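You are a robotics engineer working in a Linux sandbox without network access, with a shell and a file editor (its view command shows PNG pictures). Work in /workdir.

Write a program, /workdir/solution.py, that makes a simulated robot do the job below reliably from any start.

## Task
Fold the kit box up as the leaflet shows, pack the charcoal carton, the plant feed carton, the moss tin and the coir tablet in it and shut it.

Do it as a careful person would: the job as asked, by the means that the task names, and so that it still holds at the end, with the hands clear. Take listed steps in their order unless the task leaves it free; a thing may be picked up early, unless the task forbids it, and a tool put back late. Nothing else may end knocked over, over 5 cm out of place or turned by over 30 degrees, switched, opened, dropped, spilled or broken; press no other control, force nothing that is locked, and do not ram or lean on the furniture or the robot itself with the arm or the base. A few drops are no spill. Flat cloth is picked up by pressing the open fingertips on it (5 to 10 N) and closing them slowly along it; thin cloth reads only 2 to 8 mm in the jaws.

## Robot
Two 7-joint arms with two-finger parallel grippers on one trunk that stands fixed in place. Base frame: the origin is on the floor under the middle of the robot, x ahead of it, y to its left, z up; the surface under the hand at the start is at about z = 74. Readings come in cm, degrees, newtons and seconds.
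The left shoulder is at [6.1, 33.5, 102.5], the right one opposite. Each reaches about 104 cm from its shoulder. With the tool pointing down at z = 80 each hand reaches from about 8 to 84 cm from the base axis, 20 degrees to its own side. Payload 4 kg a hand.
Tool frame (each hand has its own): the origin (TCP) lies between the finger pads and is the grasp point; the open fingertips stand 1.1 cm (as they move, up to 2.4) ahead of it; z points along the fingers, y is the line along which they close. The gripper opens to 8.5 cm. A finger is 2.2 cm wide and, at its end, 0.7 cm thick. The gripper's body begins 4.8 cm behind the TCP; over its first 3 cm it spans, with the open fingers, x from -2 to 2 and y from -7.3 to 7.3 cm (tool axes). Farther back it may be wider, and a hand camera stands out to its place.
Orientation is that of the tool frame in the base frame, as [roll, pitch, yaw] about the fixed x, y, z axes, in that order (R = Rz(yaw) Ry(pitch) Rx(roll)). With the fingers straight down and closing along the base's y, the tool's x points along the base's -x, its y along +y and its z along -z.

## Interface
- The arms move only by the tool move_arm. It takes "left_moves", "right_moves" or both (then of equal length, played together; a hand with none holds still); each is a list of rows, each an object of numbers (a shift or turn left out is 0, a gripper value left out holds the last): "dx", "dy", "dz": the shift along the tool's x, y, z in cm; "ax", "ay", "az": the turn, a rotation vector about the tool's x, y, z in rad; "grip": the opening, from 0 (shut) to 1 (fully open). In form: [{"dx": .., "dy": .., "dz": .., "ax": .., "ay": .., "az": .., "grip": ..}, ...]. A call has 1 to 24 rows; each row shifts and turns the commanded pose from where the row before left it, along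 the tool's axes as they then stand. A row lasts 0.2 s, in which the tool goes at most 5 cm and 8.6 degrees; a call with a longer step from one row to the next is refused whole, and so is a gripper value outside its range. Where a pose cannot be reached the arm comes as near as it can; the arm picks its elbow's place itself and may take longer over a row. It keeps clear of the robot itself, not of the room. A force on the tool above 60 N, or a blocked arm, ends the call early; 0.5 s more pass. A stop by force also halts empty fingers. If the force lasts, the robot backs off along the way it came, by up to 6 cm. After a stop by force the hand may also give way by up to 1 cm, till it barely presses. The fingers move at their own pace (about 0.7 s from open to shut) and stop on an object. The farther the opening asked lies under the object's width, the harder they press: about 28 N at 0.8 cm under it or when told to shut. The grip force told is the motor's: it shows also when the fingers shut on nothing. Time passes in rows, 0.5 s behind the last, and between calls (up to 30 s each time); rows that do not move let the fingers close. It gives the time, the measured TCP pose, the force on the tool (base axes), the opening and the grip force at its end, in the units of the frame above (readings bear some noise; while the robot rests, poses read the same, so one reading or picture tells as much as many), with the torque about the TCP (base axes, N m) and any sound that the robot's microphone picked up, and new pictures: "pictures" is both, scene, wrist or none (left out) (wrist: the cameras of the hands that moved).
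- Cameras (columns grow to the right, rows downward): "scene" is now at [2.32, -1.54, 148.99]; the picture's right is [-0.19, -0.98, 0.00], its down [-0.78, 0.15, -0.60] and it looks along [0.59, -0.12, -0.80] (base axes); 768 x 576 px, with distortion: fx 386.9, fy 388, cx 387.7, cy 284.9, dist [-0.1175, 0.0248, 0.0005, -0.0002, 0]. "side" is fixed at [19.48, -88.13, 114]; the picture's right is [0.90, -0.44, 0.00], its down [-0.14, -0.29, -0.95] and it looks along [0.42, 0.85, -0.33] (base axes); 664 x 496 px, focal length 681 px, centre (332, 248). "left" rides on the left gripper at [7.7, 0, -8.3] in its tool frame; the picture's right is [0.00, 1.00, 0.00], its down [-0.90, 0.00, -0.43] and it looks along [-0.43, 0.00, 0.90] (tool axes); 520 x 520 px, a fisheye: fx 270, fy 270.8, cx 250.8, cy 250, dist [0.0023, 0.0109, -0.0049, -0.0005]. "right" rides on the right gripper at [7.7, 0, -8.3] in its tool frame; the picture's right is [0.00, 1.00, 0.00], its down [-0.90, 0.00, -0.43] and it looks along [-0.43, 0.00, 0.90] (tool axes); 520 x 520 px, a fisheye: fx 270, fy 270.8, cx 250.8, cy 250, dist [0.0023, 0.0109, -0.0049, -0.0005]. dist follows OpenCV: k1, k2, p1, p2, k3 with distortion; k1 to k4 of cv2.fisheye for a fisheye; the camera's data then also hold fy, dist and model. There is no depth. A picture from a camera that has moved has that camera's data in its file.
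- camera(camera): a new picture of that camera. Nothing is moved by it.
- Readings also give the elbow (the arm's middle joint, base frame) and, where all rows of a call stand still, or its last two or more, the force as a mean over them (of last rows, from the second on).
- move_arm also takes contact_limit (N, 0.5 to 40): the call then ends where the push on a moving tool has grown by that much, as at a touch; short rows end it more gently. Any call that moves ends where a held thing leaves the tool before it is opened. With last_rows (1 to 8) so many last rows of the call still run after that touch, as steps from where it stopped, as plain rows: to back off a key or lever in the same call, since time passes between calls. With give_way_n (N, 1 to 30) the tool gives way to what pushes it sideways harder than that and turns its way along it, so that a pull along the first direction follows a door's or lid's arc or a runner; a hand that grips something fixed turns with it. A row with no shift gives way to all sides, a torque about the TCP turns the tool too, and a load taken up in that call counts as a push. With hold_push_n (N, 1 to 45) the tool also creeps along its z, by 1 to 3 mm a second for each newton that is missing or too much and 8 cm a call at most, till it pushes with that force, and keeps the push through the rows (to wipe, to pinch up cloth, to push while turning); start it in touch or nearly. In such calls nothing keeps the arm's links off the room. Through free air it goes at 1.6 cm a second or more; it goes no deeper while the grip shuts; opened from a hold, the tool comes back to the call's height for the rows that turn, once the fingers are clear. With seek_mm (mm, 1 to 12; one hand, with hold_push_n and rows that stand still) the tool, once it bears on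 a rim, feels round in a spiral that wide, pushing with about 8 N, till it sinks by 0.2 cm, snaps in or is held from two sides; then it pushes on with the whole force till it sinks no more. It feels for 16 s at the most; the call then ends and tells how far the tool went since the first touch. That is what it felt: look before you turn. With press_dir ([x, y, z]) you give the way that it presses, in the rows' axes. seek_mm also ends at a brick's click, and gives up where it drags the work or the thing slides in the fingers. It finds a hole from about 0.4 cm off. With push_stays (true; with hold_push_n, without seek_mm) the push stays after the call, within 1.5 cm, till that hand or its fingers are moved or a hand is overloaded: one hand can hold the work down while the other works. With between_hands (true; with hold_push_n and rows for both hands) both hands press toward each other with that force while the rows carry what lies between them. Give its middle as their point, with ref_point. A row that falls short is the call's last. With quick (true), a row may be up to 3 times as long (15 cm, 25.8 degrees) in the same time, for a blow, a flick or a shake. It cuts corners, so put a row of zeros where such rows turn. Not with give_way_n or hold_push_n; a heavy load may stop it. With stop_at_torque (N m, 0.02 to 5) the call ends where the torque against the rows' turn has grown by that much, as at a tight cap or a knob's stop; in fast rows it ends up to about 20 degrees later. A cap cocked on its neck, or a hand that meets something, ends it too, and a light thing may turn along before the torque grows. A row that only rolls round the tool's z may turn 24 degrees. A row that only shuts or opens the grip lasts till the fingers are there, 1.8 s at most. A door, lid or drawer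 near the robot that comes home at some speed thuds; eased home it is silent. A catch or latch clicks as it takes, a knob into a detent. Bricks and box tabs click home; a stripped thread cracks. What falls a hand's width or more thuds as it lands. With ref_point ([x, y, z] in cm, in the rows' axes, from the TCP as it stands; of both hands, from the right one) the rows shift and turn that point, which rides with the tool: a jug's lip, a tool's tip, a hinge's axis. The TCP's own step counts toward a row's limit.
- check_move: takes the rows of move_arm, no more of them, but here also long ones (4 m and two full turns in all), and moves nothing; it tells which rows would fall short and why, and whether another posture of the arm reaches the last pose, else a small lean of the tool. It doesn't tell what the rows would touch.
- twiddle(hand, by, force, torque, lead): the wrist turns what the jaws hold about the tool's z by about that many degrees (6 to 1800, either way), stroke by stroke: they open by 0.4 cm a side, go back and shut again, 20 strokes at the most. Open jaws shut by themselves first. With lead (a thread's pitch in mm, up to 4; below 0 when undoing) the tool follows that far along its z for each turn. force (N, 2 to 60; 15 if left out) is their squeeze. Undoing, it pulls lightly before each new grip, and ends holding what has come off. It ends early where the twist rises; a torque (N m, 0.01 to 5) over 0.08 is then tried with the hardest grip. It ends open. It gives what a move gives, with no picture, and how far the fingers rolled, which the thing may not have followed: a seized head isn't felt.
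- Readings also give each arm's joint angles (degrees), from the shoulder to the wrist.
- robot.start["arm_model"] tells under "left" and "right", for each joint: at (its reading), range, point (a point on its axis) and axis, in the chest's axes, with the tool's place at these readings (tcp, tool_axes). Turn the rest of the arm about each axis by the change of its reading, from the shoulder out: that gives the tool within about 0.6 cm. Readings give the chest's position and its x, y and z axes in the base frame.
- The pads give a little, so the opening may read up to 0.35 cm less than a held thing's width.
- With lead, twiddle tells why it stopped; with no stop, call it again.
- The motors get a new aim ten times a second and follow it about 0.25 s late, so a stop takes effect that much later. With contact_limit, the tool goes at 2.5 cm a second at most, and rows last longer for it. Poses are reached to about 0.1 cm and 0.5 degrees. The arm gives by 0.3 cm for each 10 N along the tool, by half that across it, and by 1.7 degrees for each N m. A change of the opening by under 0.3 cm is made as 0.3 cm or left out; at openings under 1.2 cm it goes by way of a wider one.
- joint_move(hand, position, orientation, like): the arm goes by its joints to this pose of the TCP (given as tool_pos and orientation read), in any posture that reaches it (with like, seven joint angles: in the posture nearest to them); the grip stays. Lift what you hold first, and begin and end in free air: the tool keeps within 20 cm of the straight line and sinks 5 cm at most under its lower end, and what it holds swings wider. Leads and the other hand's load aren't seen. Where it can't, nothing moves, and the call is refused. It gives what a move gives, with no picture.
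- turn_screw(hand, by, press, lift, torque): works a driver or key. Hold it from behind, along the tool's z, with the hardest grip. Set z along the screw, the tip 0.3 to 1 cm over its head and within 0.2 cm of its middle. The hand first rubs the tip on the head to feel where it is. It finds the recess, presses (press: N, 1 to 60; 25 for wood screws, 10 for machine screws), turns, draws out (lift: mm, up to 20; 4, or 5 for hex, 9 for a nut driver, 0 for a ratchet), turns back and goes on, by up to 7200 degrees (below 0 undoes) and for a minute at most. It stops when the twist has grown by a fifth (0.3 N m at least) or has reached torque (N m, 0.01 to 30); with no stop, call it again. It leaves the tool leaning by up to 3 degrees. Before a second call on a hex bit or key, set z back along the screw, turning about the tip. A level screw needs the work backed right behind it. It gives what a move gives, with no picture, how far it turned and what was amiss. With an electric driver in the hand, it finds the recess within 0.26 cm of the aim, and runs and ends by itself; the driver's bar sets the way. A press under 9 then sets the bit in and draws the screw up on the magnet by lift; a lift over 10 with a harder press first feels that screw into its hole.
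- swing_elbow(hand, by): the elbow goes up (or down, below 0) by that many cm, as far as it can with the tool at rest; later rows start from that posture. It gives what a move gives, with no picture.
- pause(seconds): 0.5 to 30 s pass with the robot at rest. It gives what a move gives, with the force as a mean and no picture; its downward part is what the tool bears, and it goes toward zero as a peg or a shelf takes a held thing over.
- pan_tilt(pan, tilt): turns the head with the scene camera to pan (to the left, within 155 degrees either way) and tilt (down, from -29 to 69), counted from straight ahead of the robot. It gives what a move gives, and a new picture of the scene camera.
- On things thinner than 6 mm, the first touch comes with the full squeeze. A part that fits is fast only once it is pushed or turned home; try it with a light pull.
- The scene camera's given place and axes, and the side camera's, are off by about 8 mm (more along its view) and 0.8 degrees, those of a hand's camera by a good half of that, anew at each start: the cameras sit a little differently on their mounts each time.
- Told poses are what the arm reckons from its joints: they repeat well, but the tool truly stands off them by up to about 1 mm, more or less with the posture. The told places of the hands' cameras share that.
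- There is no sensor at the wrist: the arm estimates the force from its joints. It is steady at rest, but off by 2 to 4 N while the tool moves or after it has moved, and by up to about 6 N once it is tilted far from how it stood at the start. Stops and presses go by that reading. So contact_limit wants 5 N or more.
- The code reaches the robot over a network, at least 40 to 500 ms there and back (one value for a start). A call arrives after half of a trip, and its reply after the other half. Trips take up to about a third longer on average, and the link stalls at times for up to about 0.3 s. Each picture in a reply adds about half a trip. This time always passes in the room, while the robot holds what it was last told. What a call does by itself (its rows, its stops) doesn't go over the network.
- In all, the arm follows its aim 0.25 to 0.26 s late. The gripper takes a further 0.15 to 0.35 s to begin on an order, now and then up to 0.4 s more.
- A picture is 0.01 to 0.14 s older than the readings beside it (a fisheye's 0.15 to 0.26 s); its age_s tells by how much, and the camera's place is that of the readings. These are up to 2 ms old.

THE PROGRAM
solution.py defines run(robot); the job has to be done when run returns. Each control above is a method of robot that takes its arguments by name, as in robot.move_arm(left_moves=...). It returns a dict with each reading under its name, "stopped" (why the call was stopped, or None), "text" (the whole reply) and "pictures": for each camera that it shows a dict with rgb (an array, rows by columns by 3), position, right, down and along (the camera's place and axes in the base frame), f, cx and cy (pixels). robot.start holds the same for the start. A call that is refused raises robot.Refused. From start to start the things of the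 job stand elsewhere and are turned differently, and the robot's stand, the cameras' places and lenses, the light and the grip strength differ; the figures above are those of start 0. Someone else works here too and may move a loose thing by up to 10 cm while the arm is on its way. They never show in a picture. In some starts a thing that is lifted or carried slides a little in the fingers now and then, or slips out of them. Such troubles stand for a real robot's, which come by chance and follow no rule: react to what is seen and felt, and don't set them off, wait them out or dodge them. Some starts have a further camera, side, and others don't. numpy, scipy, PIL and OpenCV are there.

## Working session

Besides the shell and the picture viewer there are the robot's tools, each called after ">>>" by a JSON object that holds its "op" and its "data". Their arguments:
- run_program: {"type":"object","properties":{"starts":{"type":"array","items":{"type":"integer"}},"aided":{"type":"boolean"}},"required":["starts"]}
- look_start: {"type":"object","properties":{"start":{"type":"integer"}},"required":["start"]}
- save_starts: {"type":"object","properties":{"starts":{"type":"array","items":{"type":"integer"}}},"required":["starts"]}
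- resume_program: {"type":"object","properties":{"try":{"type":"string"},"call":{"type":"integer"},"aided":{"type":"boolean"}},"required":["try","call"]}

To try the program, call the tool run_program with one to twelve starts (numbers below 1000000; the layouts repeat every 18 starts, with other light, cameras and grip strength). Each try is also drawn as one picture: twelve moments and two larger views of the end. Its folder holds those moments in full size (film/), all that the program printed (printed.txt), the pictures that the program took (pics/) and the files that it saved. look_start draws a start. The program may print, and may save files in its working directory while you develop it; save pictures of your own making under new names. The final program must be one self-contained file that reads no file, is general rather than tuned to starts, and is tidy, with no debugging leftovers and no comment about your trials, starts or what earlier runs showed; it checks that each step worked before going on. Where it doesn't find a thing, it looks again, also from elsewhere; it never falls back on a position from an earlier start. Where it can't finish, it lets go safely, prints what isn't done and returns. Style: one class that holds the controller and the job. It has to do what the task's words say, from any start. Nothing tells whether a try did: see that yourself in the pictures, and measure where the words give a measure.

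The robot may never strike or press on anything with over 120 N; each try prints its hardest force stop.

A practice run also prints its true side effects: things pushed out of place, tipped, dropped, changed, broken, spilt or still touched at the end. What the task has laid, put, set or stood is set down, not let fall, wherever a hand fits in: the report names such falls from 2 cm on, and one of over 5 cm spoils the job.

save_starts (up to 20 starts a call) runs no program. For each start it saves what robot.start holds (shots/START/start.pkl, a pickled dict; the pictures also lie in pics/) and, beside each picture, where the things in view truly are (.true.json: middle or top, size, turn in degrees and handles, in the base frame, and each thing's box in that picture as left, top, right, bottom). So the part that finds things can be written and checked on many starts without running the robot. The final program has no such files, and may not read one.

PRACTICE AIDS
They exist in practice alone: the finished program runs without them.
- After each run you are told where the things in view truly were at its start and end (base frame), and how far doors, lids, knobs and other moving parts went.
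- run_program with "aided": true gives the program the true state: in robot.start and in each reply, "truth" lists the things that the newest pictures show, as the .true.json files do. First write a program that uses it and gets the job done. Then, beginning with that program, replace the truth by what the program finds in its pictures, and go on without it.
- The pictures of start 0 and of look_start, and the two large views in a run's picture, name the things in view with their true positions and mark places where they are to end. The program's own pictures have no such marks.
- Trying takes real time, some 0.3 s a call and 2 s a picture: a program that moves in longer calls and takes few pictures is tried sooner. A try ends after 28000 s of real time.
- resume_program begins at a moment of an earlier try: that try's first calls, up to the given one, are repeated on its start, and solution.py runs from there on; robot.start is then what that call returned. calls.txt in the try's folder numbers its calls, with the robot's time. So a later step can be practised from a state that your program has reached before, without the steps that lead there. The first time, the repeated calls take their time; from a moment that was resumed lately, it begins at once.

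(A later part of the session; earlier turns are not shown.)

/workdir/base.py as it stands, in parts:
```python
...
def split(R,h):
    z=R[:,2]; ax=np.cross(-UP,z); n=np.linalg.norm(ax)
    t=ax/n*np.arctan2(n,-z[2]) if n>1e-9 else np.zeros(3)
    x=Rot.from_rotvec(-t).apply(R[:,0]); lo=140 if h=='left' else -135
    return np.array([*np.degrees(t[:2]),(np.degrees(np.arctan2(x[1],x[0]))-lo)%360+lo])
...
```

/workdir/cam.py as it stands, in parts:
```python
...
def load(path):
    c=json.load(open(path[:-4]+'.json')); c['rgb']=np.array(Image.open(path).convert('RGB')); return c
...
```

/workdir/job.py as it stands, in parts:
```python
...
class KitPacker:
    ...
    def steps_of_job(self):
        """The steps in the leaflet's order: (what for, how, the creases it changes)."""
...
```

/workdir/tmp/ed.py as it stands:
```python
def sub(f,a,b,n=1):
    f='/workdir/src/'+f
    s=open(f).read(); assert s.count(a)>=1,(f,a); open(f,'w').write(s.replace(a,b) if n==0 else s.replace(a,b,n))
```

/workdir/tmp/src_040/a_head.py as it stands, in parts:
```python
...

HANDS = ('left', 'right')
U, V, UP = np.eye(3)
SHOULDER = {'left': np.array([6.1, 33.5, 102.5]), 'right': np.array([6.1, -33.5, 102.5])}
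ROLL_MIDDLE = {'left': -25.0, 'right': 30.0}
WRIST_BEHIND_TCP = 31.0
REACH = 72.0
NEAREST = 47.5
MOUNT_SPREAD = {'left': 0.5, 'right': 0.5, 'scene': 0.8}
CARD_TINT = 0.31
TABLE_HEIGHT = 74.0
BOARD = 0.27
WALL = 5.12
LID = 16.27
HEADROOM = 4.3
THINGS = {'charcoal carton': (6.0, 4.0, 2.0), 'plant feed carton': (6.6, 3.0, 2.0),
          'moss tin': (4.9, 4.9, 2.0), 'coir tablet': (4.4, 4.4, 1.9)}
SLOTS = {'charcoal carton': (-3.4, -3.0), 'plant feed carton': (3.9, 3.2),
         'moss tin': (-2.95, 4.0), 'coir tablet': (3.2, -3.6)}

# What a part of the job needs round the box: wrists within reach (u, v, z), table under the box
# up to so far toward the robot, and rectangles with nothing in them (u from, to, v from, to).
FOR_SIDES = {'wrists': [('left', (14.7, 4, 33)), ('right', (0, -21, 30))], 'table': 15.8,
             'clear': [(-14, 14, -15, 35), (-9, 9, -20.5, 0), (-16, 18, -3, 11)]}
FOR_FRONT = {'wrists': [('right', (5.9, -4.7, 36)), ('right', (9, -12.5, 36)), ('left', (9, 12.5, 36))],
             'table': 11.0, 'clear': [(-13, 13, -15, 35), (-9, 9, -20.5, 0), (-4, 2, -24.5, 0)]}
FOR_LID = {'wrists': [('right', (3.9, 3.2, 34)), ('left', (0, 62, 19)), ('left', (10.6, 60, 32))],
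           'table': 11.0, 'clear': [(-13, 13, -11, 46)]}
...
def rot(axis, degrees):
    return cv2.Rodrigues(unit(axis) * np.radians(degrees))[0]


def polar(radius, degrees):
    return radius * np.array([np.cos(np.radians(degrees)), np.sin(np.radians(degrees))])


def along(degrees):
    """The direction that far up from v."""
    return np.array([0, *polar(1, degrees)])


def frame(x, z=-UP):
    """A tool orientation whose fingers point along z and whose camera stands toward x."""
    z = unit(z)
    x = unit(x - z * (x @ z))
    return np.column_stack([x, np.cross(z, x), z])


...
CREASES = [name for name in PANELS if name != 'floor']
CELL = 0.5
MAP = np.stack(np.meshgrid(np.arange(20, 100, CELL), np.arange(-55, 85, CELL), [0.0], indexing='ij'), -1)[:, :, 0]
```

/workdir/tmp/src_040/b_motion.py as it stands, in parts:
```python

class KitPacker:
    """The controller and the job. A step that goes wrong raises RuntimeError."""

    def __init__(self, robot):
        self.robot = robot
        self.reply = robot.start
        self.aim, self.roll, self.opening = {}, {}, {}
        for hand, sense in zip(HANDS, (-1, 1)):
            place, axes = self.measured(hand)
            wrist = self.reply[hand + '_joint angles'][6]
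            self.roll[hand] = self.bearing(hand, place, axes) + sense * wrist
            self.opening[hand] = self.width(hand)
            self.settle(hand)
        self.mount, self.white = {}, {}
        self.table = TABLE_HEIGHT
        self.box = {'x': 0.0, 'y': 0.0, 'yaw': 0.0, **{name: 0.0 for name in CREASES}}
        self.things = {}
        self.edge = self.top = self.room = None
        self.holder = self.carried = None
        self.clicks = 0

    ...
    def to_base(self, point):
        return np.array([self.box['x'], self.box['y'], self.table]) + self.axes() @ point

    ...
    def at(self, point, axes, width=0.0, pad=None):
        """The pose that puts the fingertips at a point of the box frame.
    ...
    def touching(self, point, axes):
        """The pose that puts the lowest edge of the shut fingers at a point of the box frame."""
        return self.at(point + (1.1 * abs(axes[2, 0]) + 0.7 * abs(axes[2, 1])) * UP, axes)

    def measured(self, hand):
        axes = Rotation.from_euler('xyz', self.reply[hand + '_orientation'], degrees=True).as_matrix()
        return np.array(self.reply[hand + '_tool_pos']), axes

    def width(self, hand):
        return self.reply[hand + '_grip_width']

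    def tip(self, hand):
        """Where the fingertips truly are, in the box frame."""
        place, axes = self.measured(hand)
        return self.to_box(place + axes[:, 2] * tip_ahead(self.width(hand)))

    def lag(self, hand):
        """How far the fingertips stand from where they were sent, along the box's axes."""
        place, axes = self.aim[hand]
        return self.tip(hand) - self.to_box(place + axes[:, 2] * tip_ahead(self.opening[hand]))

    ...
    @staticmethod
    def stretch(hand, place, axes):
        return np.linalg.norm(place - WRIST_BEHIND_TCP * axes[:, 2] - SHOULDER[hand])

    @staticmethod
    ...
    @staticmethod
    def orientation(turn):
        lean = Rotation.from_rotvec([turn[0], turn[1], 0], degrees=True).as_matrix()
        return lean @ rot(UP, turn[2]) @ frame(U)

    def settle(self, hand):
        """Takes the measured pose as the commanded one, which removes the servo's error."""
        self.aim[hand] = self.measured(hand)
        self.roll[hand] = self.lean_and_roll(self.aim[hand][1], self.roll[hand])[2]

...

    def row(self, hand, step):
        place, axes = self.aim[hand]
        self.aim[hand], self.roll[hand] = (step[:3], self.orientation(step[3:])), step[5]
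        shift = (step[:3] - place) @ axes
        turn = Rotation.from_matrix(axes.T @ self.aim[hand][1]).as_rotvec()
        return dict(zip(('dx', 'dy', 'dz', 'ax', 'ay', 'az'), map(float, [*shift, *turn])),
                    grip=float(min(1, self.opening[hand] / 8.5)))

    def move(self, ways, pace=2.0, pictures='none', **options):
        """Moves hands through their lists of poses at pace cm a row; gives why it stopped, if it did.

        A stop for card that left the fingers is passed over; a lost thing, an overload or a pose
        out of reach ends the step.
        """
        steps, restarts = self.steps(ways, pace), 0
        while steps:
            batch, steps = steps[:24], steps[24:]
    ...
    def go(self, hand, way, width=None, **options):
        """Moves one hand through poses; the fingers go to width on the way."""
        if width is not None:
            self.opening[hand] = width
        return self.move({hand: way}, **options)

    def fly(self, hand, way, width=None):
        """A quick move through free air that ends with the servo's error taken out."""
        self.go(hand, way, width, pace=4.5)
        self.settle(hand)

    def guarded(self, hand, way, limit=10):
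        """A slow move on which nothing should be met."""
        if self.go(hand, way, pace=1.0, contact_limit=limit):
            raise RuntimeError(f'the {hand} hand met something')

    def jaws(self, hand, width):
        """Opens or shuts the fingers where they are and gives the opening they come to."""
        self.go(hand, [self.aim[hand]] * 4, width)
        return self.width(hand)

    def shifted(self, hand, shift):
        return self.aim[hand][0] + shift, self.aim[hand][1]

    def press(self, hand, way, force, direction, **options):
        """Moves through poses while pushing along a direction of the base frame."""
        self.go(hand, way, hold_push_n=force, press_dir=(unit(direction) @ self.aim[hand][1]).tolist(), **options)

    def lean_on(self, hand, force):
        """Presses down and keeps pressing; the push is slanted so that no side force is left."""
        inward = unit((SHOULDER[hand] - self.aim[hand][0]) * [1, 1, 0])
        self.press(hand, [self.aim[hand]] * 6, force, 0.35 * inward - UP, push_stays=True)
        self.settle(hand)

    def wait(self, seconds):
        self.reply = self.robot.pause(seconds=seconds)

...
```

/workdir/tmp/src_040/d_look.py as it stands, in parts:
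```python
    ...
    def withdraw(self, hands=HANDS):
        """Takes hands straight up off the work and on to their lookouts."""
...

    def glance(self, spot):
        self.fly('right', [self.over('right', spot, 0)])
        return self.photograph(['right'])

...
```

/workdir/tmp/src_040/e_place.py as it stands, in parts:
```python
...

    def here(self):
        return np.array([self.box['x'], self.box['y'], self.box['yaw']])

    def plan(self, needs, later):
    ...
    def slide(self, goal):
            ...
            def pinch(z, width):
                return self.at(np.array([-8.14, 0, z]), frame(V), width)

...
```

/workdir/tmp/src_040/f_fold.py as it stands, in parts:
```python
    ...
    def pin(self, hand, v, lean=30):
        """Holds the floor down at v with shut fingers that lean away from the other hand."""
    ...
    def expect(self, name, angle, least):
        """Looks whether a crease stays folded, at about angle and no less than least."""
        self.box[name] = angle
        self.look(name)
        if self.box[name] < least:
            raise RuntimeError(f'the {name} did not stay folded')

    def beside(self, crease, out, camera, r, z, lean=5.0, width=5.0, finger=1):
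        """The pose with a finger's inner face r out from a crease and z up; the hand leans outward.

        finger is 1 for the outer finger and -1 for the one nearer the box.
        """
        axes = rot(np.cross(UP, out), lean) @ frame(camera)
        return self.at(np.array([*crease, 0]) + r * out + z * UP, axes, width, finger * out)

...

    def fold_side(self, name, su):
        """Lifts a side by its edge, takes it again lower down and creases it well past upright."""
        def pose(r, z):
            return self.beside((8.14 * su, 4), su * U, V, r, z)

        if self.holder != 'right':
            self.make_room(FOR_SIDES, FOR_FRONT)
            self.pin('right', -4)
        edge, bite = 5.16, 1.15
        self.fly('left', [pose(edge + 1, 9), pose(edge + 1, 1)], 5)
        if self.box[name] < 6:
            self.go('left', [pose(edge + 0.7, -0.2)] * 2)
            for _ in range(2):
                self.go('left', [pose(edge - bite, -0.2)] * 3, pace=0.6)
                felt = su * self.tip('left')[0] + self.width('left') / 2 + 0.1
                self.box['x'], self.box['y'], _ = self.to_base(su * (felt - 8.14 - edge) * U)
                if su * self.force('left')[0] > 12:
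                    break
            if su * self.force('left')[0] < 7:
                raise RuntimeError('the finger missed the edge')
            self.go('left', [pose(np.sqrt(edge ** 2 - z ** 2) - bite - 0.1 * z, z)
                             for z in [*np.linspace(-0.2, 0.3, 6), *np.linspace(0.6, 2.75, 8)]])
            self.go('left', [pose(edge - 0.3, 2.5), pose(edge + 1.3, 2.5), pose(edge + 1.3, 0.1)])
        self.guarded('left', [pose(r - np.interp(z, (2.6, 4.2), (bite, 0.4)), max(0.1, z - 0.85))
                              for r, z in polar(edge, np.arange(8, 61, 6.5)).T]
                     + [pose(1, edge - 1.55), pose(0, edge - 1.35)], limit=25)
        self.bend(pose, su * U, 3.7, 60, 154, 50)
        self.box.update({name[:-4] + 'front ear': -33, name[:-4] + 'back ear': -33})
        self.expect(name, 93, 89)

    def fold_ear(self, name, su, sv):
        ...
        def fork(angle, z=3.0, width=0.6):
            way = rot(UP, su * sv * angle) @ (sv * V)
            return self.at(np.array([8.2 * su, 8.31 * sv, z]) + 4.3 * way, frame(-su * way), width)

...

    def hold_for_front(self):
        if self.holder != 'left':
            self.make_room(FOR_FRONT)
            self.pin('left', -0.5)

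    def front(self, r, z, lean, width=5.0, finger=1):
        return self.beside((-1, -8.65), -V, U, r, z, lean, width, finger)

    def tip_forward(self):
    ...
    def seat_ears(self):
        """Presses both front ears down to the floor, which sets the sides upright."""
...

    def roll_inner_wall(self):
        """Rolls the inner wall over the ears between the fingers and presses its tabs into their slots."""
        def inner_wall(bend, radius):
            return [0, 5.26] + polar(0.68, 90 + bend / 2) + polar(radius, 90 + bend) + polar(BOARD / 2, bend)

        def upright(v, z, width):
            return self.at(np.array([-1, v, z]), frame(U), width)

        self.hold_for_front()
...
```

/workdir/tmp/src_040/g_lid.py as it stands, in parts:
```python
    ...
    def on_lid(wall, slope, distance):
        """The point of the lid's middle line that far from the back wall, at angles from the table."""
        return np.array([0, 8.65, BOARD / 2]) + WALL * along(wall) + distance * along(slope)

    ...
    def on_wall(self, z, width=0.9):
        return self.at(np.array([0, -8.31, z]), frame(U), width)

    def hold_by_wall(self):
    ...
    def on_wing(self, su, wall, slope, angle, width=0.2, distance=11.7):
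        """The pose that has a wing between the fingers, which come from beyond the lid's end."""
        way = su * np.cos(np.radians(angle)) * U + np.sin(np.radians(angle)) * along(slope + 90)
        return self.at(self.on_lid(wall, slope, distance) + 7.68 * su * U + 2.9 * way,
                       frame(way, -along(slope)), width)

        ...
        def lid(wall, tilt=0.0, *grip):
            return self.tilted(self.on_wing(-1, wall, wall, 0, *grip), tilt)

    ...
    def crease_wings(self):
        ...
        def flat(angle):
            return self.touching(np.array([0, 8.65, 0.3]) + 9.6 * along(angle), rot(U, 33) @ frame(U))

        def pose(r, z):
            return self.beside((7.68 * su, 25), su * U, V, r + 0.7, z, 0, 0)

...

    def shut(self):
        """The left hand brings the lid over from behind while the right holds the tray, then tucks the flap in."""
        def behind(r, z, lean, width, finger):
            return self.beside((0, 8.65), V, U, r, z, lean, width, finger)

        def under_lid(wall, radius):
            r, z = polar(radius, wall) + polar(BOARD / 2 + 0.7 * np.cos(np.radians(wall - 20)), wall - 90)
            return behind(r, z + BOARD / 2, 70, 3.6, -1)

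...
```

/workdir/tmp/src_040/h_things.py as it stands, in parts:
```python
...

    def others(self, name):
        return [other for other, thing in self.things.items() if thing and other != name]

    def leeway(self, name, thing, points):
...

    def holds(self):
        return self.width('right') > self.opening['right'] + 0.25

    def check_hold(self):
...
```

```bash
cd /workdir && python3 - <<'E'
exec(open('tmp/ed.py').read())
import re
sub('a_head.py', '''HANDS = ('left', 'right')
U, V, UP = np.eye(3)
SHOULDER = {'left': np.array([6.1, 33.5, 102.5]), 'right': np.array([6.1, -33.5, 102.5])}
ROLL_MIDDLE = {'left': -25.0, 'right': 30.0}
WRIST_BEHIND_TCP = 31.0
REACH = 72.0
NEAREST = 47.5
MOUNT_SPREAD = {'left': 0.5, 'right': 0.5, 'scene': 0.8}
CARD_TINT = 0.31
TABLE_HEIGHT = 74.0
BOARD = 0.27
WALL = 5.12
LID = 16.27
HEADROOM = 4.3
THINGS = {'charcoal carton': (6.0, 4.0, 2.0), 'plant feed carton': (6.6, 3.0, 2.0),
          'moss tin': (4.9, 4.9, 2.0), 'coir tablet': (4.4, 4.4, 1.9)}
SLOTS''', '''U, V, UP = np.eye(3)

# The robot and its table.
HANDS = ('left', 'right')
SHOULDER = {'left': np.array([6.1, 33.5, 102.5]), 'right': np.array([6.1, -33.5, 102.5])}
ROLL_MIDDLE = {'left': -25.0, 'right': 30.0}  # of the range in which a hand is rolled
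WRIST_BEHIND_TCP = 31.0
REACH = 72.0  # from the shoulder to the wrist
NEAREST = 47.5  # the least x of the box at which the arms have room to work
MOUNT_SPREAD = {'left': 0.5, 'right': 0.5, 'scene': 0.8}  # how far a camera may sit off, cm and degrees
TABLE_HEIGHT = 74.0

# The box.
CARD_TINT = 0.31  # (red - blue) / green
BOARD = 0.27  # thickness
SIDE_CREASE, WING_CREASE = 8.14, 7.68  # u
END_CREASE, EAR_CREASE = 8.65, 8.31  # v
WALL, LID = 5.12, 16.27  # from crease to crease
HEADROOM = 4.3  # under the lid

# The things in the order of packing: (length, breadth, height), and the (u, v) meant for each.
THINGS = {'charcoal carton': (6.0, 4.0, 2.0), 'plant feed carton': (6.6, 3.0, 2.0),
          'moss tin': (4.9, 4.9, 2.0), 'coir tablet': (4.4, 4.4, 1.9)}
SLOTS''')
sub('a_head.py', '''CELL = 0.5
MAP''', '''
# The grid on which the table is mapped.
CELL = 0.5
MAP''')
sub('b_motion.py', '''        self.aim, self.roll, self.opening = {}, {}, {}
''', '''        self.aim, self.roll, self.opening = {}, {}, {}  # what each hand was last told
''')
sub('b_motion.py', '''        self.mount, self.white = {}, {}
''', '''        self.mount, self.white = {}, {}  # each camera's offset and colour cast
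''')
sub('b_motion.py', '''        self.edge = self.top = self.room = None
        self.holder = self.carried = None
''', '''        self.edge = self.top = self.room = None  # the map of the table
        self.holder = None  # the hand that holds the box
        self.carried = None  # the thing in the right hand
''')
sub('b_motion.py', '''    def row(self, hand, step):
''', '''    def row(self, hand, step):
        """The row of move_arm that takes a hand on to a step, which becomes its aim."""
''')
sub('b_motion.py', '''    def orientation(turn):
''', '''    def orientation(turn):
        """The orientation with a lean and a roll as lean_and_roll gives them."""
''')
sub('b_motion.py', '''    def stretch(hand, place, axes):
''', '''    def stretch(hand, place, axes):
        """How far the wrist is from the shoulder at a pose."""
''')
sub('e_place.py', "np.array([-8.14, 0, z])", "np.array([-SIDE_CREASE, 0, z])")
sub('e_place.py', '''    def here(self):
''', '''    def here(self):
        """The box's place: x, y and yaw."""
''')
sub('d_look.py', '''    def glance(self, spot):
''', '''    def glance(self, spot):
        """New views with the right hand's camera over a spot."""
''')
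sub('f_fold.py', '''    def fold_side(self, name, su):
        """Lifts a side by its edge, takes it again lower down and creases it well past upright."""
        def pose(r, z):
            return self.beside((8.14 * su, 4), su * U, V, r, z)

        if self.holder != 'right':
            self.make_room(FOR_SIDES, FOR_FRONT)
            self.pin('right', -4)
        edge, bite = 5.16, 1.15
        self.fly('left', [pose(edge + 1, 9), pose(edge + 1, 1)], 5)
        if self.box[name] < 6:
            self.go('left', [pose(edge + 0.7, -0.2)] * 2)
            for _ in range(2):
                self.go('left', [pose(edge - bite, -0.2)] * 3, pace=0.6)
                felt = su * self.tip('left')[0] + self.width('left') / 2 + 0.1
                self.box['x'], self.box['y'], _ = self.to_base(su * (felt - 8.14 - edge) * U)
                if su * self.force('left')[0] > 12:
                    break
            if su * self.force('left')[0] < 7:
                raise RuntimeError('the finger missed the edge')
            self.go('left', [pose(np.sqrt(edge ** 2 - z ** 2) - bite - 0.1 * z, z)
                             for z in [*np.linspace(-0.2, 0.3, 6), *np.linspace(0.6, 2.75, 8)]])
            self.go('left', [pose(edge - 0.3, 2.5), pose(edge + 1.3, 2.5), pose(edge + 1.3, 0.1)])
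''', '''    def lift_edge(self, pose, su, edge, bite):
        """Presses a finger against a flat side's edge, which tells where the box is, and lifts it by friction."""
        self.go('left', [pose(edge + 0.7, -0.2)] * 2)
        for _ in range(2):
            self.go('left', [pose(edge - bite, -0.2)] * 3, pace=0.6)
            felt = su * self.tip('left')[0] + self.width('left') / 2 + 0.1
            self.box['x'], self.box['y'], _ = self.to_base(su * (felt - SIDE_CREASE - edge) * U)
            if su * self.force('left')[0] > 12:
                break
        if su * self.force('left')[0] < 7:
            raise RuntimeError('the finger missed the edge')
        self.go('left', [pose(np.sqrt(edge ** 2 - z ** 2) - bite - 0.1 * z, z)
                         for z in [*np.linspace(-0.2, 0.3, 6), *np.linspace(0.6, 2.75, 8)]])
        self.go('left', [pose(edge - 0.3, 2.5), pose(edge + 1.3, 2.5), pose(edge + 1.3, 0.1)])

    def fold_side(self, name, su):
        """Lifts a side by its edge, takes it again lower down and creases it well past upright."""
        def pose(r, z):
            return self.beside((SIDE_CREASE * su, 4), su * U, V, r, z)

        if self.holder != 'right':
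            self.make_room(FOR_SIDES, FOR_FRONT)
            self.pin('right', -4)
        edge, bite = 5.16, 1.15
        self.fly('left', [pose(edge + 1, 9), pose(edge + 1, 1)], 5)
        if self.box[name] < 6:
            self.lift_edge(pose, su, edge, bite)
''')
sub('f_fold.py', "np.array([8.2 * su, 8.31 * sv, z])", "np.array([8.2 * su, EAR_CREASE * sv, z])")
sub('f_fold.py', '''    def hold_for_front(self):
''', '''    def hold_for_front(self):
        """Holds the floor down with the left hand, so that the right can work on the front wall."""
''')
sub('f_fold.py', '''        return self.beside((-1, -8.65), -V, U, r, z, lean, width, finger)
''', '''        """The pose with a finger r out from the front wall's crease and z up."""
        return self.beside((-1, -END_CREASE), -V, U, r, z, lean, width, finger)
''')
s=open('src/f_fold.py').read()
i=s.index('    def roll_inner_wall(self):')
s=s[:i]+'''    def turn_inner_wall(self):
        """Pushes the front wall upright and the inner wall over it, then shuts the fingers round both."""
        def inner_wall(bend, radius):
            return [0, 5.26] + polar(0.68, 90 + bend / 2) + polar(radius, 90 + bend) + polar(BOARD / 2, bend)

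        self.fly('right', [self.front(15, 12, 45, 2.5, -1), self.front(12.5, 3.8, 45, 2.5, -1)], 2.5)
        self.guarded('right', [self.front(r, z, 45, 2.5, -1) for r, z in ((7.5, 3.8), (5.8, 6.2))])
        self.opening['right'] = 5.5
        self.go('right', [self.front(*polar(8.4, angle) + [0, 0.14], 45, 5.5, -1) for angle in range(46, 91, 11)]
                + [self.front(*inner_wall(bend, 2.6 + 0.7 * bend / 90), 45, 5.5, -1) for bend in range(0, 91, 10)])
        foot = np.array([0.2, 1.96])
        for bend in range(105, 166, 15):
            span = inner_wall(bend, 3.3) - foot
            width = np.linalg.norm(span)
            self.go('right', [self.front(*foot, np.degrees(np.arctan2(span[1], -span[0])), width)], width)
            if bend <= 135 and self.lag('right')[2] > 0.65:
                raise RuntimeError('the inner wall jams on the ears')

    def seat_tabs(self):
        """Squeezes the inner wall's foot over its slots and presses on the wall's top to set the tabs in."""
        def upright(v, z, width):
            return self.at(np.array([-1, v, z]), frame(U), width)

        self.go('right', [upright(-7.5, 2.3, 3)] * 3, 3)
        self.go('right', [upright(-7.5, 0.6, 3)] * 2, pace=1.0)
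        for width in (2.2, 1.6, 1.0):
            self.go('right', [upright(width / 2 - 8.8, 0.5, width)] * 5, width)
        for push in (0, 0.3, 0.6):
            self.go('right', [upright(-8.3 - push, 0.5, 1)] * (12 if push else 4), 0)
            if self.width('right') < 1.3:
                break
        self.go('right', [upright(-8.3, 0.5, 3)] * 4, 3)
        self.fly('right', [upright(-8.3, 8, 3)])
        self.go('right', [upright(-8.2, 7, 0)] * 4 + [upright(-8.2, 5.7, 0)] * 2, 0)
        for force in (5, 10, 16, 24):
            self.press('right', [self.aim['right']] * 6, force, -UP)
            self.settle('right')
        self.fly('right', [self.shifted('right', 6 * UP)])

    def roll_inner_wall(self):
        """Rolls the inner wall over the ears till its tabs click into their slots."""
        self.hold_for_front()
        self.seat_ears()
        self.turn_inner_wall()
        self.seat_tabs()
        tray = {name: 90 for name in ('near side', 'far side', 'near front ear', 'far front ear',
                                      'front wall', 'wall top', 'inner wall')}
        self.box.update(tray)
        self.expect('front wall', 90, 75)
        if not self.clicks:
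            raise RuntimeError('the tabs did not click')
        self.box.update(tray)
'''
open('src/f_fold.py','w').write(s)
sub('g_lid.py', "np.array([0, 8.65, BOARD / 2])", "np.array([0, END_CREASE, BOARD / 2])")
sub('g_lid.py', '''        return self.at(np.array([0, -8.31, z]), frame(U), width)
''', '''        """The pose that has the finished front wall between the fingers."""
        return self.at(np.array([0, -EAR_CREASE, z]), frame(U), width)
''')
sub('g_lid.py', "+ 7.68 * su * U + 2.9 * way,", "+ WING_CREASE * su * U + 2.9 * way,")
sub('g_lid.py', "np.array([0, 8.65, 0.3])", "np.array([0, END_CREASE, 0.3])")
sub('g_lid.py', "self.beside((7.68 * su, 25)", "self.beside((WING_CREASE * su, 25)")
s=open('src/g_lid.py').read()
i=s.index('    def shut(self):')
s=s[:i]+'''
    # ---------------------------------------------------------------- shutting

    def behind(self, r, z, lean, width, finger=1):
        """The pose with a finger r out from the back wall's crease and z up."""
        return self.beside((0, END_CREASE), V, U, r, z, lean, width, finger)

    def on_top(self, v, z, lean):
        """The pose with the lowest edge of the shut right hand at v and z, leaning away from the lid."""
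        return self.touching(np.array([0, v, z]), rot(U, lean) @ frame(U))

    def cup(self, slope, distance, back=0.05):
        """Sets the left hand's opening, and gives its pose, for one finger on the back wall and one on the lid."""
        span = (self.on_lid(90, slope, distance) + BOARD / 2 * along(slope - 90))[1:] - [END_CREASE + back, 3.7]
        self.opening['left'] = np.linalg.norm(span)
        return self.behind(back, 3.7, np.degrees(np.arctan2(span[1], -span[0])), self.opening['left'])

    def bring_lid_over(self):
        """The left hand raises the lid from behind and turns it over while the right holds the tray down."""
        def under_lid(angle, radius):
            r, z = polar(radius, angle) + polar(BOARD / 2 + 0.7 * np.cos(np.radians(angle - 20)), angle - 90)
            return self.behind(r, z + BOARD / 2, 70, 3.6, -1)

        wall = min(33, self.box['back wall'])
        self.fly('right', [self.on_top(-7.8, z, 55) for z in (14, 7)], 0)
        self.guarded('right', [self.on_top(-7.8, 5.6, 55)])
        self.lean_on('right', 15)
        self.holder = 'right'
        if self.tip('right')[2] < 5:
            raise RuntimeError('the front wall is not under the finger')
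        self.fly('left', [self.behind(28, 24, 50, 3.6, -1), under_lid(wall - 6, 26)], 3.6)
        self.go('left', list(map(under_lid, (wall - 6, wall - 5, 40, 48, 55, 62, 70, 78, 86, 93),
                                 (22, 19, 18, 16, 13.5, 11, 8.5, 7.5, 7.3, 7.3))))
        for point in ((118, 2.6), (128, 4.5), (138, 6), (148, 7), (160, 7.3, 0.3)):
            self.go('left', [self.cup(*point)])
        self.holder = None
        self.fly('right', [self.shifted('right', 1.7 * UP)])

    def tuck_flap(self):
        """The right hand comes out from under the flap, sets the tray back against the left hand
        and steers the flap inside the front wall as the lid comes down."""
        def finger(v, z):
            return self.at(np.array([0, v, z]), rot(U, 60) @ frame(U))

        out = [(-10.35, 6.5), (-14, 6.5), (-14, 4)]
        against_wall = [(-9.2, 4)] * 2
        against_flap = [(-13, 4.5), (-12.35, 9.4), (-9.65, 9.5), (-8.35, 9), (-7.35, 8.6), (-6.25, 8.3)]
        for way in (out, against_wall, against_flap):
            self.go('right', [finger(*point) for point in way], pace=0.8)
        self.move({'left': [self.cup(169, 7.3, 0.2)], 'right': [finger(-7.05, 6.3)]}, pace=0.6)
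        self.move({'left': [self.cup(175, 7.3, 0.1)], 'right': [finger(-7.35, 6.3)]}, pace=0.6)
        self.fly('right', [finger(-10.35, 6.9), self.on_top(-9, 11, 45), self.on_top(-5, 9, 30)])

    def shut(self):
        """Brings the lid over, tucks the flap in, presses the lid home and looks whether it stays."""
        self.things.clear()  # packed, they go wherever the box goes
        self.make_room(FOR_LID)
        self.look('back wall')
        self.bring_lid_over()
        self.tuck_flap()
        self.guarded('right', [self.on_top(-5, 5.1, 30)], limit=15)
        self.wait(5)
        self.go('left', [self.behind(1.5, 5.5, 30, 8.3), self.behind(8, 14, 30, 8.3)])
        self.go('right', [self.on_top(-5, z, 30) for z in (5.4, 6, 6.5, 7)])
        self.box.update({'back wall': 89, 'lid': 91, 'flap': 88, 'near back ear': 90, 'far back ear': 90})
        self.wait(3)
        self.expect('lid', 91, 80)
'''
s=s.replace("\n\n\n    # ---","\n\n    # ---")
open('src/g_lid.py','w').write(s)
sub('h_things.py', '''    def others(self, name):
''', '''    def others(self, name):
        """The other things that have been seen."""
''')
sub('h_things.py', '''    def holds(self):
''', '''    def holds(self):
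        """Whether something keeps the right hand's fingers apart."""
''')
E
./build; awk 'length>118{print FNR": "length}' job.py
cat > tmp/same.py <<'E'
import sys,pickle,numpy as np
from scipy.spatial.transform import Rotation as R
def trace(path):
    G={}; exec(open(path).read(),G); log=[]
    r0=pickle.load(open('runs/040_start92/look_0000.pkl','rb')); r0['pictures']={}
    class Bot:
        Refused=KeyError
        def __init__(s): s.start=r0; s.r=dict(r0,text='heard: click',stopped=None)
        def pause(s,**k): log.append(('pause',k)); return s.r
        def move_arm(s,**k):
            log.append(('move',k)); r=dict(s.r)
            for h in('left','right'):
                p=np.array(r[h+'_tool_pos']); A=R.from_euler('xyz',r[h+'_orientation'],degrees=True).as_matrix()
                for w in k.get(h+'_moves',[]):
                    p=p+A@[w['dx'],w['dy'],w['dz']]; A=A@R.from_rotvec([w['ax'],w['ay'],w['az']]).as_matrix(); r[h+'_grip_width']=w['grip']*8.5
                r[h+'_tool_pos']=p; r[h+'_orientation']=R.from_matrix(A).as_euler('xyz',degrees=True)
            s.r=r; return r
    class J(G['KitPacker']):
        def look(s,*a,**k): log.append(('look',a,k,dict(s.box))); s.withdraw([h for h in G['HANDS'] if h!=s.holder])
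        def make_room(s,*a): log.append(('room',a))
        def pinch(s,h,a,b): log.append(('pinch',h,a,b)); s.jaws(h,0)
        def force(s,h): return np.array([s.su*15.,0,0])
    j=J(Bot()); j.box.update(x=52,y=12,yaw=3)
    for l,st,u in j.steps_of_job()[1:]:
        if l.split()[0] in('pack','check'): continue
        j.su=-1 if 'near' in l else 1; log.append(l); st()
    return log
a,b=trace(sys.argv[1]),trace(sys.argv[2]); print(len(a),len(b),'same' if repr(a)==repr(b) else [ (x,y) for x,y in zip(a,b) if repr(x)!=repr(y)][:1].__repr__()[:1500])
E
python3 tmp/same.py tmp/job_040.py job.py
```

```text
288 288 same
```

```bash
cd /workdir && ./build && cmp job.py solution.py && cp job.py tmp/job_041.py && grep -nE 'open\(|pickle|truth|start [0-9]|run [0-9]|trial' solution.py
```

```text
(no output)
```

>>> {"op": "run_program", "data": {"starts": [109,113,115,121,122,125,110,112,118,123,124,116], "aided": false}}

```text
start 109: the program ran to its end; ended at 791 s after 387 calls; force stops 0; side effects: none; picture: runs/041_start109/film.png
truly, at the start (base frame, cm): kit box middle [46.3, 15.3, 74.1], turned 35.0 degrees; charcoal carton middle [67.4, -11.0, 75.0], turned -102.0 degrees; kit box inside top [46.2, 15.4, 74.3], turned 35.0 degrees; plant feed carton middle [41.7, -9.6, 75.0], turned -172.0 degrees; moss tin middle [55.4, -9.4, 75.0], turned -172.0 degrees; coir tablet middle [57.0, -18.6, 74.9], turned -7.0 degrees; kit box right side middle [55.1, 21.4, 74.1], turned to -0.0 degrees (shut 90.0, open 0.0); kit box right back ear middle [48.8, 30.5, 74.1], turned to 0.0 degrees (shut 90.0, open 0.0); kit box back wall middle [39.9, 24.5, 74.1], turned to -0.0 degrees (shut 90.0, open 0.0); kit box right front ear middle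 [61.5, 12.1, 74.1], turned to -0.0 degrees (shut 90.0, open 0.0); kit box front wall middle [52.7, 6.0, 74.1], turned to -0.0 degrees (shut 90.0, open 0.0); kit box right lid wing middle [41.6, 39.1, 74.1], turned to 0.0 degrees (shut 90.0, open 0.0); kit box left front ear middle [44.0, -0.1, 74.1], turned to -0.0 degrees (shut 90.0, open 0.0); kit box left side middle [37.5, 9.1, 74.1], turned to -0.0 degrees (shut 90.0, open 0.0); kit box lid middle [33.8, 33.3, 74.1], turned to -0.0 degrees (shut 90.0, open 0.0); kit box left back ear middle [31.2, 18.3, 74.1], turned to 0.0 degrees (shut 90.0, open 0.0)
truly, at the end (base frame, cm): kit box middle [47.6, 15.5, 74.1], turned 2.0 degrees; charcoal carton middle [44.1, 12.1, 75.3], turned -88.0 degrees; kit box inside top [47.6, 15.7, 74.3], turned 2.0 degrees; plant feed carton middle [51.4, 18.6, 75.3], turned -88.0 degrees; moss tin middle [44.5, 19.3, 75.3], turned -140.0 degrees; coir tablet middle [50.8, 11.8, 75.2], turned 26.0 degrees; kit box wall top middle [47.9, 7.2, 79.3], turned to 89.2 degrees (shut 90.0, open 0.0); kit box left front ear middle [42.7, 7.0, 76.7], turned to 89.6 degrees (shut 90.0, open 0.0); kit box front wall middle [47.9, 6.9, 76.7], turned to 89.4 degrees (shut 90.0, open 0.0); kit box left back ear middle [42.0, 23.7, 76.7], turned to 89.4 degrees (shut 90.0, open 0.0); kit box lid flap middle [47.9, 8.0, 76.9], turned to 86.5 degrees (shut 90.0, open 0.0); kit box inner wall middle [47.9, 7.6, 76.7], turned to 90.0 degrees (shut 90.0, open 0.0); kit box back wall middle [47.3, 24.3, 76.7], turned to 87.6 degrees (shut 90.0, open 0.0); kit box right front ear middle [53.1, 7.4, 76.7], turned to 89.6 degrees (shut 90.0, open 0.0); kit box lid middle [47.6, 16.2, 79.1], turned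 to 93.2 degrees (shut 90.0, open 0.0); kit box left lid wing middle [39.9, 15.7, 77.1], turned to 91.5 degrees (shut 90.0, open 0.0)
truly, parts that move: kit box right side turns from 90 (shut) to 0 (open) degrees: -0 at the start, -0.1 to 159 on the way, 89.7 at the end; kit box right back ear turns from 90 (shut) to 0 (open) degrees: 0 at the start, -72.3 to 145.6 on the way, 89.4 at the end; kit box back wall turns from 90 (shut) to 0 (open) degrees: -0 at the start, -0.3 to 90.5 on the way, 87.6 at the end; kit box right front ear turns from 90 (shut) to 0 (open) degrees: -0 at the start, -72.3 to 142.4 on the way, 89.6 at the end; kit box front wall turns from 90 (shut) to 0 (open) degrees: -0 at the start, -0 to 90.6 on the way, 89.4 at the end; kit box right lid wing turns from 90 (shut) to 0 (open) degrees: 0 at the start, 0 to 159.2 on the way, 93.3 at the end; kit box left front ear turns from 90 (shut) to 0 (open) degrees: -0 at the start, -68.9 to 144.1 on the way, 89.6 at the end; kit box left side turns from 90 (shut) to 0 (open) degrees: -0 at the start, -0 to 157.9 on the way, 89.6 at the end
The box is folded, packed and shut.

start 113: the program ran to its end; ended at 822 s after 402 calls; force stops 0; side effects: none; picture: runs/041_start113/film.png
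truly, at the start (base frame, cm): kit box middle [58.6, 12.8, 74.1], turned 30.0 degrees; charcoal carton middle [75.4, -6.6, 75.0], turned -40.0 degrees; kit box inside top [58.6, 12.9, 74.3], turned 30.0 degrees; plant feed carton middle [61.0, -21.3, 75.0], turned -71.0 degrees; moss tin middle [49.6, -18.2, 75.0], turned 15.0 degrees; coir tablet middle [83.0, -26.6, 74.9], turned 110.0 degrees; kit box back wall middle [53.0, 22.5, 74.1], turned to -0.0 degrees (shut 90.0, open 0.0); kit box left back ear middle [43.8, 17.1, 74.1], turned to 0.0 degrees (shut 90.0, open 0.0); kit box left side middle [49.4, 7.4, 74.1], turned to 0.0 degrees (shut 90.0, open 0.0); kit box right back ear middle [62.3, 27.8, 74.1], turned to 0.0 degrees (shut 90.0, open 0.0); kit box lid middle [47.6, 31.8, 74.1], turned to -0.0 degrees (shut 90.0, open 0.0); kit box left lid wing middle [39.1, 27.2, 74.1], turned to 0.0 degrees (shut 90.0, open 0.0); kit box right side middle [67.9, 18.2, 74.1], turned to -0.0 degrees (shut 90.0, open 0.0); kit box front wall middle [64.3, 3.1, 74.1], turned to -0.0 degrees (shut 90.0, open 0.0); kit box left front ear middle [55.0, -2.3, 74.1], turned to -0.0 degrees (shut 90.0, open 0.0); kit box right lid wing middle [55.9, 36.9, 74.1], turned to 0.0 degrees (shut 90.0, open 0.0)
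truly, at the end (base frame, cm): kit box middle [55.6, 8.0, 74.1], turned 0.0 degrees; charcoal carton middle [52.4, 4.6, 75.3], turned 91.0 degrees; kit box inside top [55.6, 8.2, 74.3], turned 0.0 degrees; plant feed carton middle [59.6, 11.1, 75.3], turned -91.0 degrees; moss tin middle [52.8, 12.1, 75.3], turned 45.0 degrees; coir tablet middle [58.9, 4.2, 75.2], turned 138.0 degrees; kit box wall top middle [55.6, -0.4, 79.3], turned to 89.4 degrees (shut 90.0, open 0.0); kit box left front ear middle [50.4, -0.3, 76.7], turned to 89.6 degrees (shut 90.0, open 0.0); kit box left back ear middle [50.3, 16.4, 76.7], turned to 89.4 degrees (shut 90.0, open 0.0); kit box front wall middle [55.6, -0.7, 76.7], turned to 89.4 degrees (shut 90.0, open 0.0); kit box lid flap middle [55.6, 0.5, 77.0], turned to 86.7 degrees (shut 90.0, open 0.0); kit box inner wall middle [55.6, 0.0, 76.7], turned to 89.8 degrees (shut 90.0, open 0.0); kit box back wall middle [55.6, 16.8, 76.7], turned to 87.6 degrees (shut 90.0, open 0.0); kit box right front ear middle [60.8, -0.4, 76.7], turned to 89.6 degrees (shut 90.0, open 0.0); kit box lid middle [55.6, 8.7, 79.2], turned to 93.0 degrees (shut 90.0, open 0.0); kit box right back ear middle [60.9, 16.3, 76.7], turned to 89.4 degrees (shut 90.0, open 0.0)
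truly, parts that move: kit box back wall turns from 90 (shut) to 0 (open) degrees: -0 at the start, -2.1 to 90.5 on the way, 87.6 at the end; kit box left back ear turns from 90 (shut) to 0 (open) degrees: 0 at the start, -70.2 to 144.8 on the way, 89.4 at the end; kit box left side turns from 90 (shut) to 0 (open) degrees: 0 at the start, 0 to 158.3 on the way, 89.7 at the end; kit box right back ear turns from 90 (shut) to 0 (open) degrees: 0 at the start, -73 to 145.5 on the way, 89.4 at the end; kit box lid turns from 90 (shut) to 0 (open) degrees: -0 at the start, -2.1 to 93 on the way, 93 at the end; kit box left lid wing turns from 90 (shut) to 0 (open) degrees: 0 at the start, -0.8 to 156.4 on the way, 91.8 at the end; kit box right side turns from 90 (shut) to 0 (open) degrees: -0 at the start, -0 to 159.2 on the way, 89.4 at the end; kit box front wall turns from 90 (shut) to 0 (open) degrees: -0 at the start, -0 to 90.5 on the way, 89.4 at the end
The box is folded, packed and shut.

start 115: the program ran to its end; ended at 978 s after 429 calls; force stops 0; side effects: none; picture: runs/041_start115/film.png
truly, at the start (base frame, cm): kit box middle [55.5, 25.0, 74.1], turned 0.0 degrees; charcoal carton middle [44.6, -13.7, 75.0], turned -70.0 degrees; kit box inside top [55.5, 25.2, 74.3], turned 0.0 degrees; plant feed carton middle [56.6, -2.4, 75.0], turned 177.0 degrees; moss tin middle [45.8, -1.8, 75.0], turned 27.0 degrees; coir tablet middle [65.0, -5.0, 74.9], turned 113.0 degrees; kit box inner wall middle [55.4, 8.0, 74.1], turned to -0.0 degrees (shut 90.0, open 0.0); kit box left side middle [44.8, 25.1, 74.1], turned to -0.0 degrees (shut 90.0, open 0.0); kit box wall top middle [55.4, 10.9, 74.1], turned to -0.0 degrees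 (shut 90.0, open 0.0); kit box left front ear middle [44.7, 13.8, 74.1], turned to -0.0 degrees (shut 90.0, open 0.0); kit box left back ear middle [44.9, 36.2, 74.1], turned to 0.0 degrees (shut 90.0, open 0.0); kit box front wall middle [55.4, 13.8, 74.1], turned to -0.0 degrees (shut 90.0, open 0.0); kit box back wall middle [55.6, 36.2, 74.1], turned to -0.0 degrees (shut 90.0, open 0.0); kit box right side middle [66.2, 24.9, 74.1], turned to -0.0 degrees (shut 90.0, open 0.0); kit box right front ear middle [66.1, 13.7, 74.1], turned to -0.0 degrees (shut 90.0, open 0.0); kit box right back ear middle [66.3, 36.1, 74.1], turned to 0.0 degrees (shut 90.0, open 0.0)
truly, at the end (base frame, cm): kit box middle [48.7, 14.7, 74.1], turned 1.0 degrees; charcoal carton middle [45.4, 11.5, 75.3], turned -89.0 degrees; kit box inside top [48.7, 14.9, 74.3], turned 1.0 degrees; plant feed carton middle [52.5, 17.9, 75.3], turned -89.0 degrees; moss tin middle [45.6, 18.6, 75.3], turned 58.0 degrees; coir tablet middle [51.8, 11.0, 75.2], turned 143.0 degrees; kit box wall top middle [48.8, 6.3, 79.2], turned to 90.8 degrees (shut 90.0, open 0.0); kit box left front ear middle [43.6, 6.3, 76.7], turned to 89.6 degrees (shut 90.0, open 0.0); kit box left back ear middle [43.4, 23.0, 76.7], turned to 89.5 degrees (shut 90.0, open 0.0); kit box front wall middle [48.8, 6.0, 76.7], turned to 89.4 degrees (shut 90.0, open 0.0); kit box lid flap middle [48.8, 7.2, 77.0], turned to 86.8 degrees (shut 90.0, open 0.0); kit box inner wall middle [48.8, 6.7, 76.7], turned to 88.4 degrees (shut 90.0, open 0.0); kit box back wall middle [48.7, 23.4, 76.7], turned to 87.6 degrees (shut 90.0, open 0.0); kit box lid middle [48.7, 15.4, 79.2], turned to 92.9 degrees (shut 90.0, open 0.0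); kit box right front ear middle [54.1, 6.4, 76.7], turned to 89.6 degrees (shut 90.0, open 0.0); kit box left lid wing middle [41.1, 15.0, 77.2], turned to 92.5 degrees (shut 90.0, open 0.0)
truly, parts that move: kit box inner wall turns from 90 (shut) to 0 (open) degrees: -0 at the start, -0 to 109.3 on the way, 88.4 at the end; kit box left side turns from 90 (shut) to 0 (open) degrees: -0 at the start, -0 to 157.7 on the way, 89.9 at the end; kit box wall top turns from 90 (shut) to 0 (open) degrees: -0 at the start, -0 to 97.5 on the way, 90.8 at the end; kit box left front ear turns from 90 (shut) to 0 (open) degrees: -0 at the start, -68.3 to 145.3 on the way, 89.6 at the end; kit box left back ear turns from 90 (shut) to 0 (open) degrees: 0 at the start, -68.2 to 146.1 on the way, 89.5 at the end; kit box front wall turns from 90 (shut) to 0 (open) degrees: -0 at the start, -0 to 90.6 on the way, 89.4 at the end; kit box back wall turns from 90 (shut) to 0 (open) degrees: -0 at the start, -0.4 to 90.6 on the way, 87.6 at the end; kit box right side turns from 90 (shut) to 0 (open) degrees: -0 at the start, -0 to 159.4 on the way, 89.6 at the end
fold the near front ear: stopped in row 12 (right hand): the held thing left the tool; the commanded pose is now the measured one
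The box is folded, packed and shut.

start 121: the program ran to its end; ended at 896 s after 404 calls; force stops 0; side effects: none; picture: runs/041_start121/film.png
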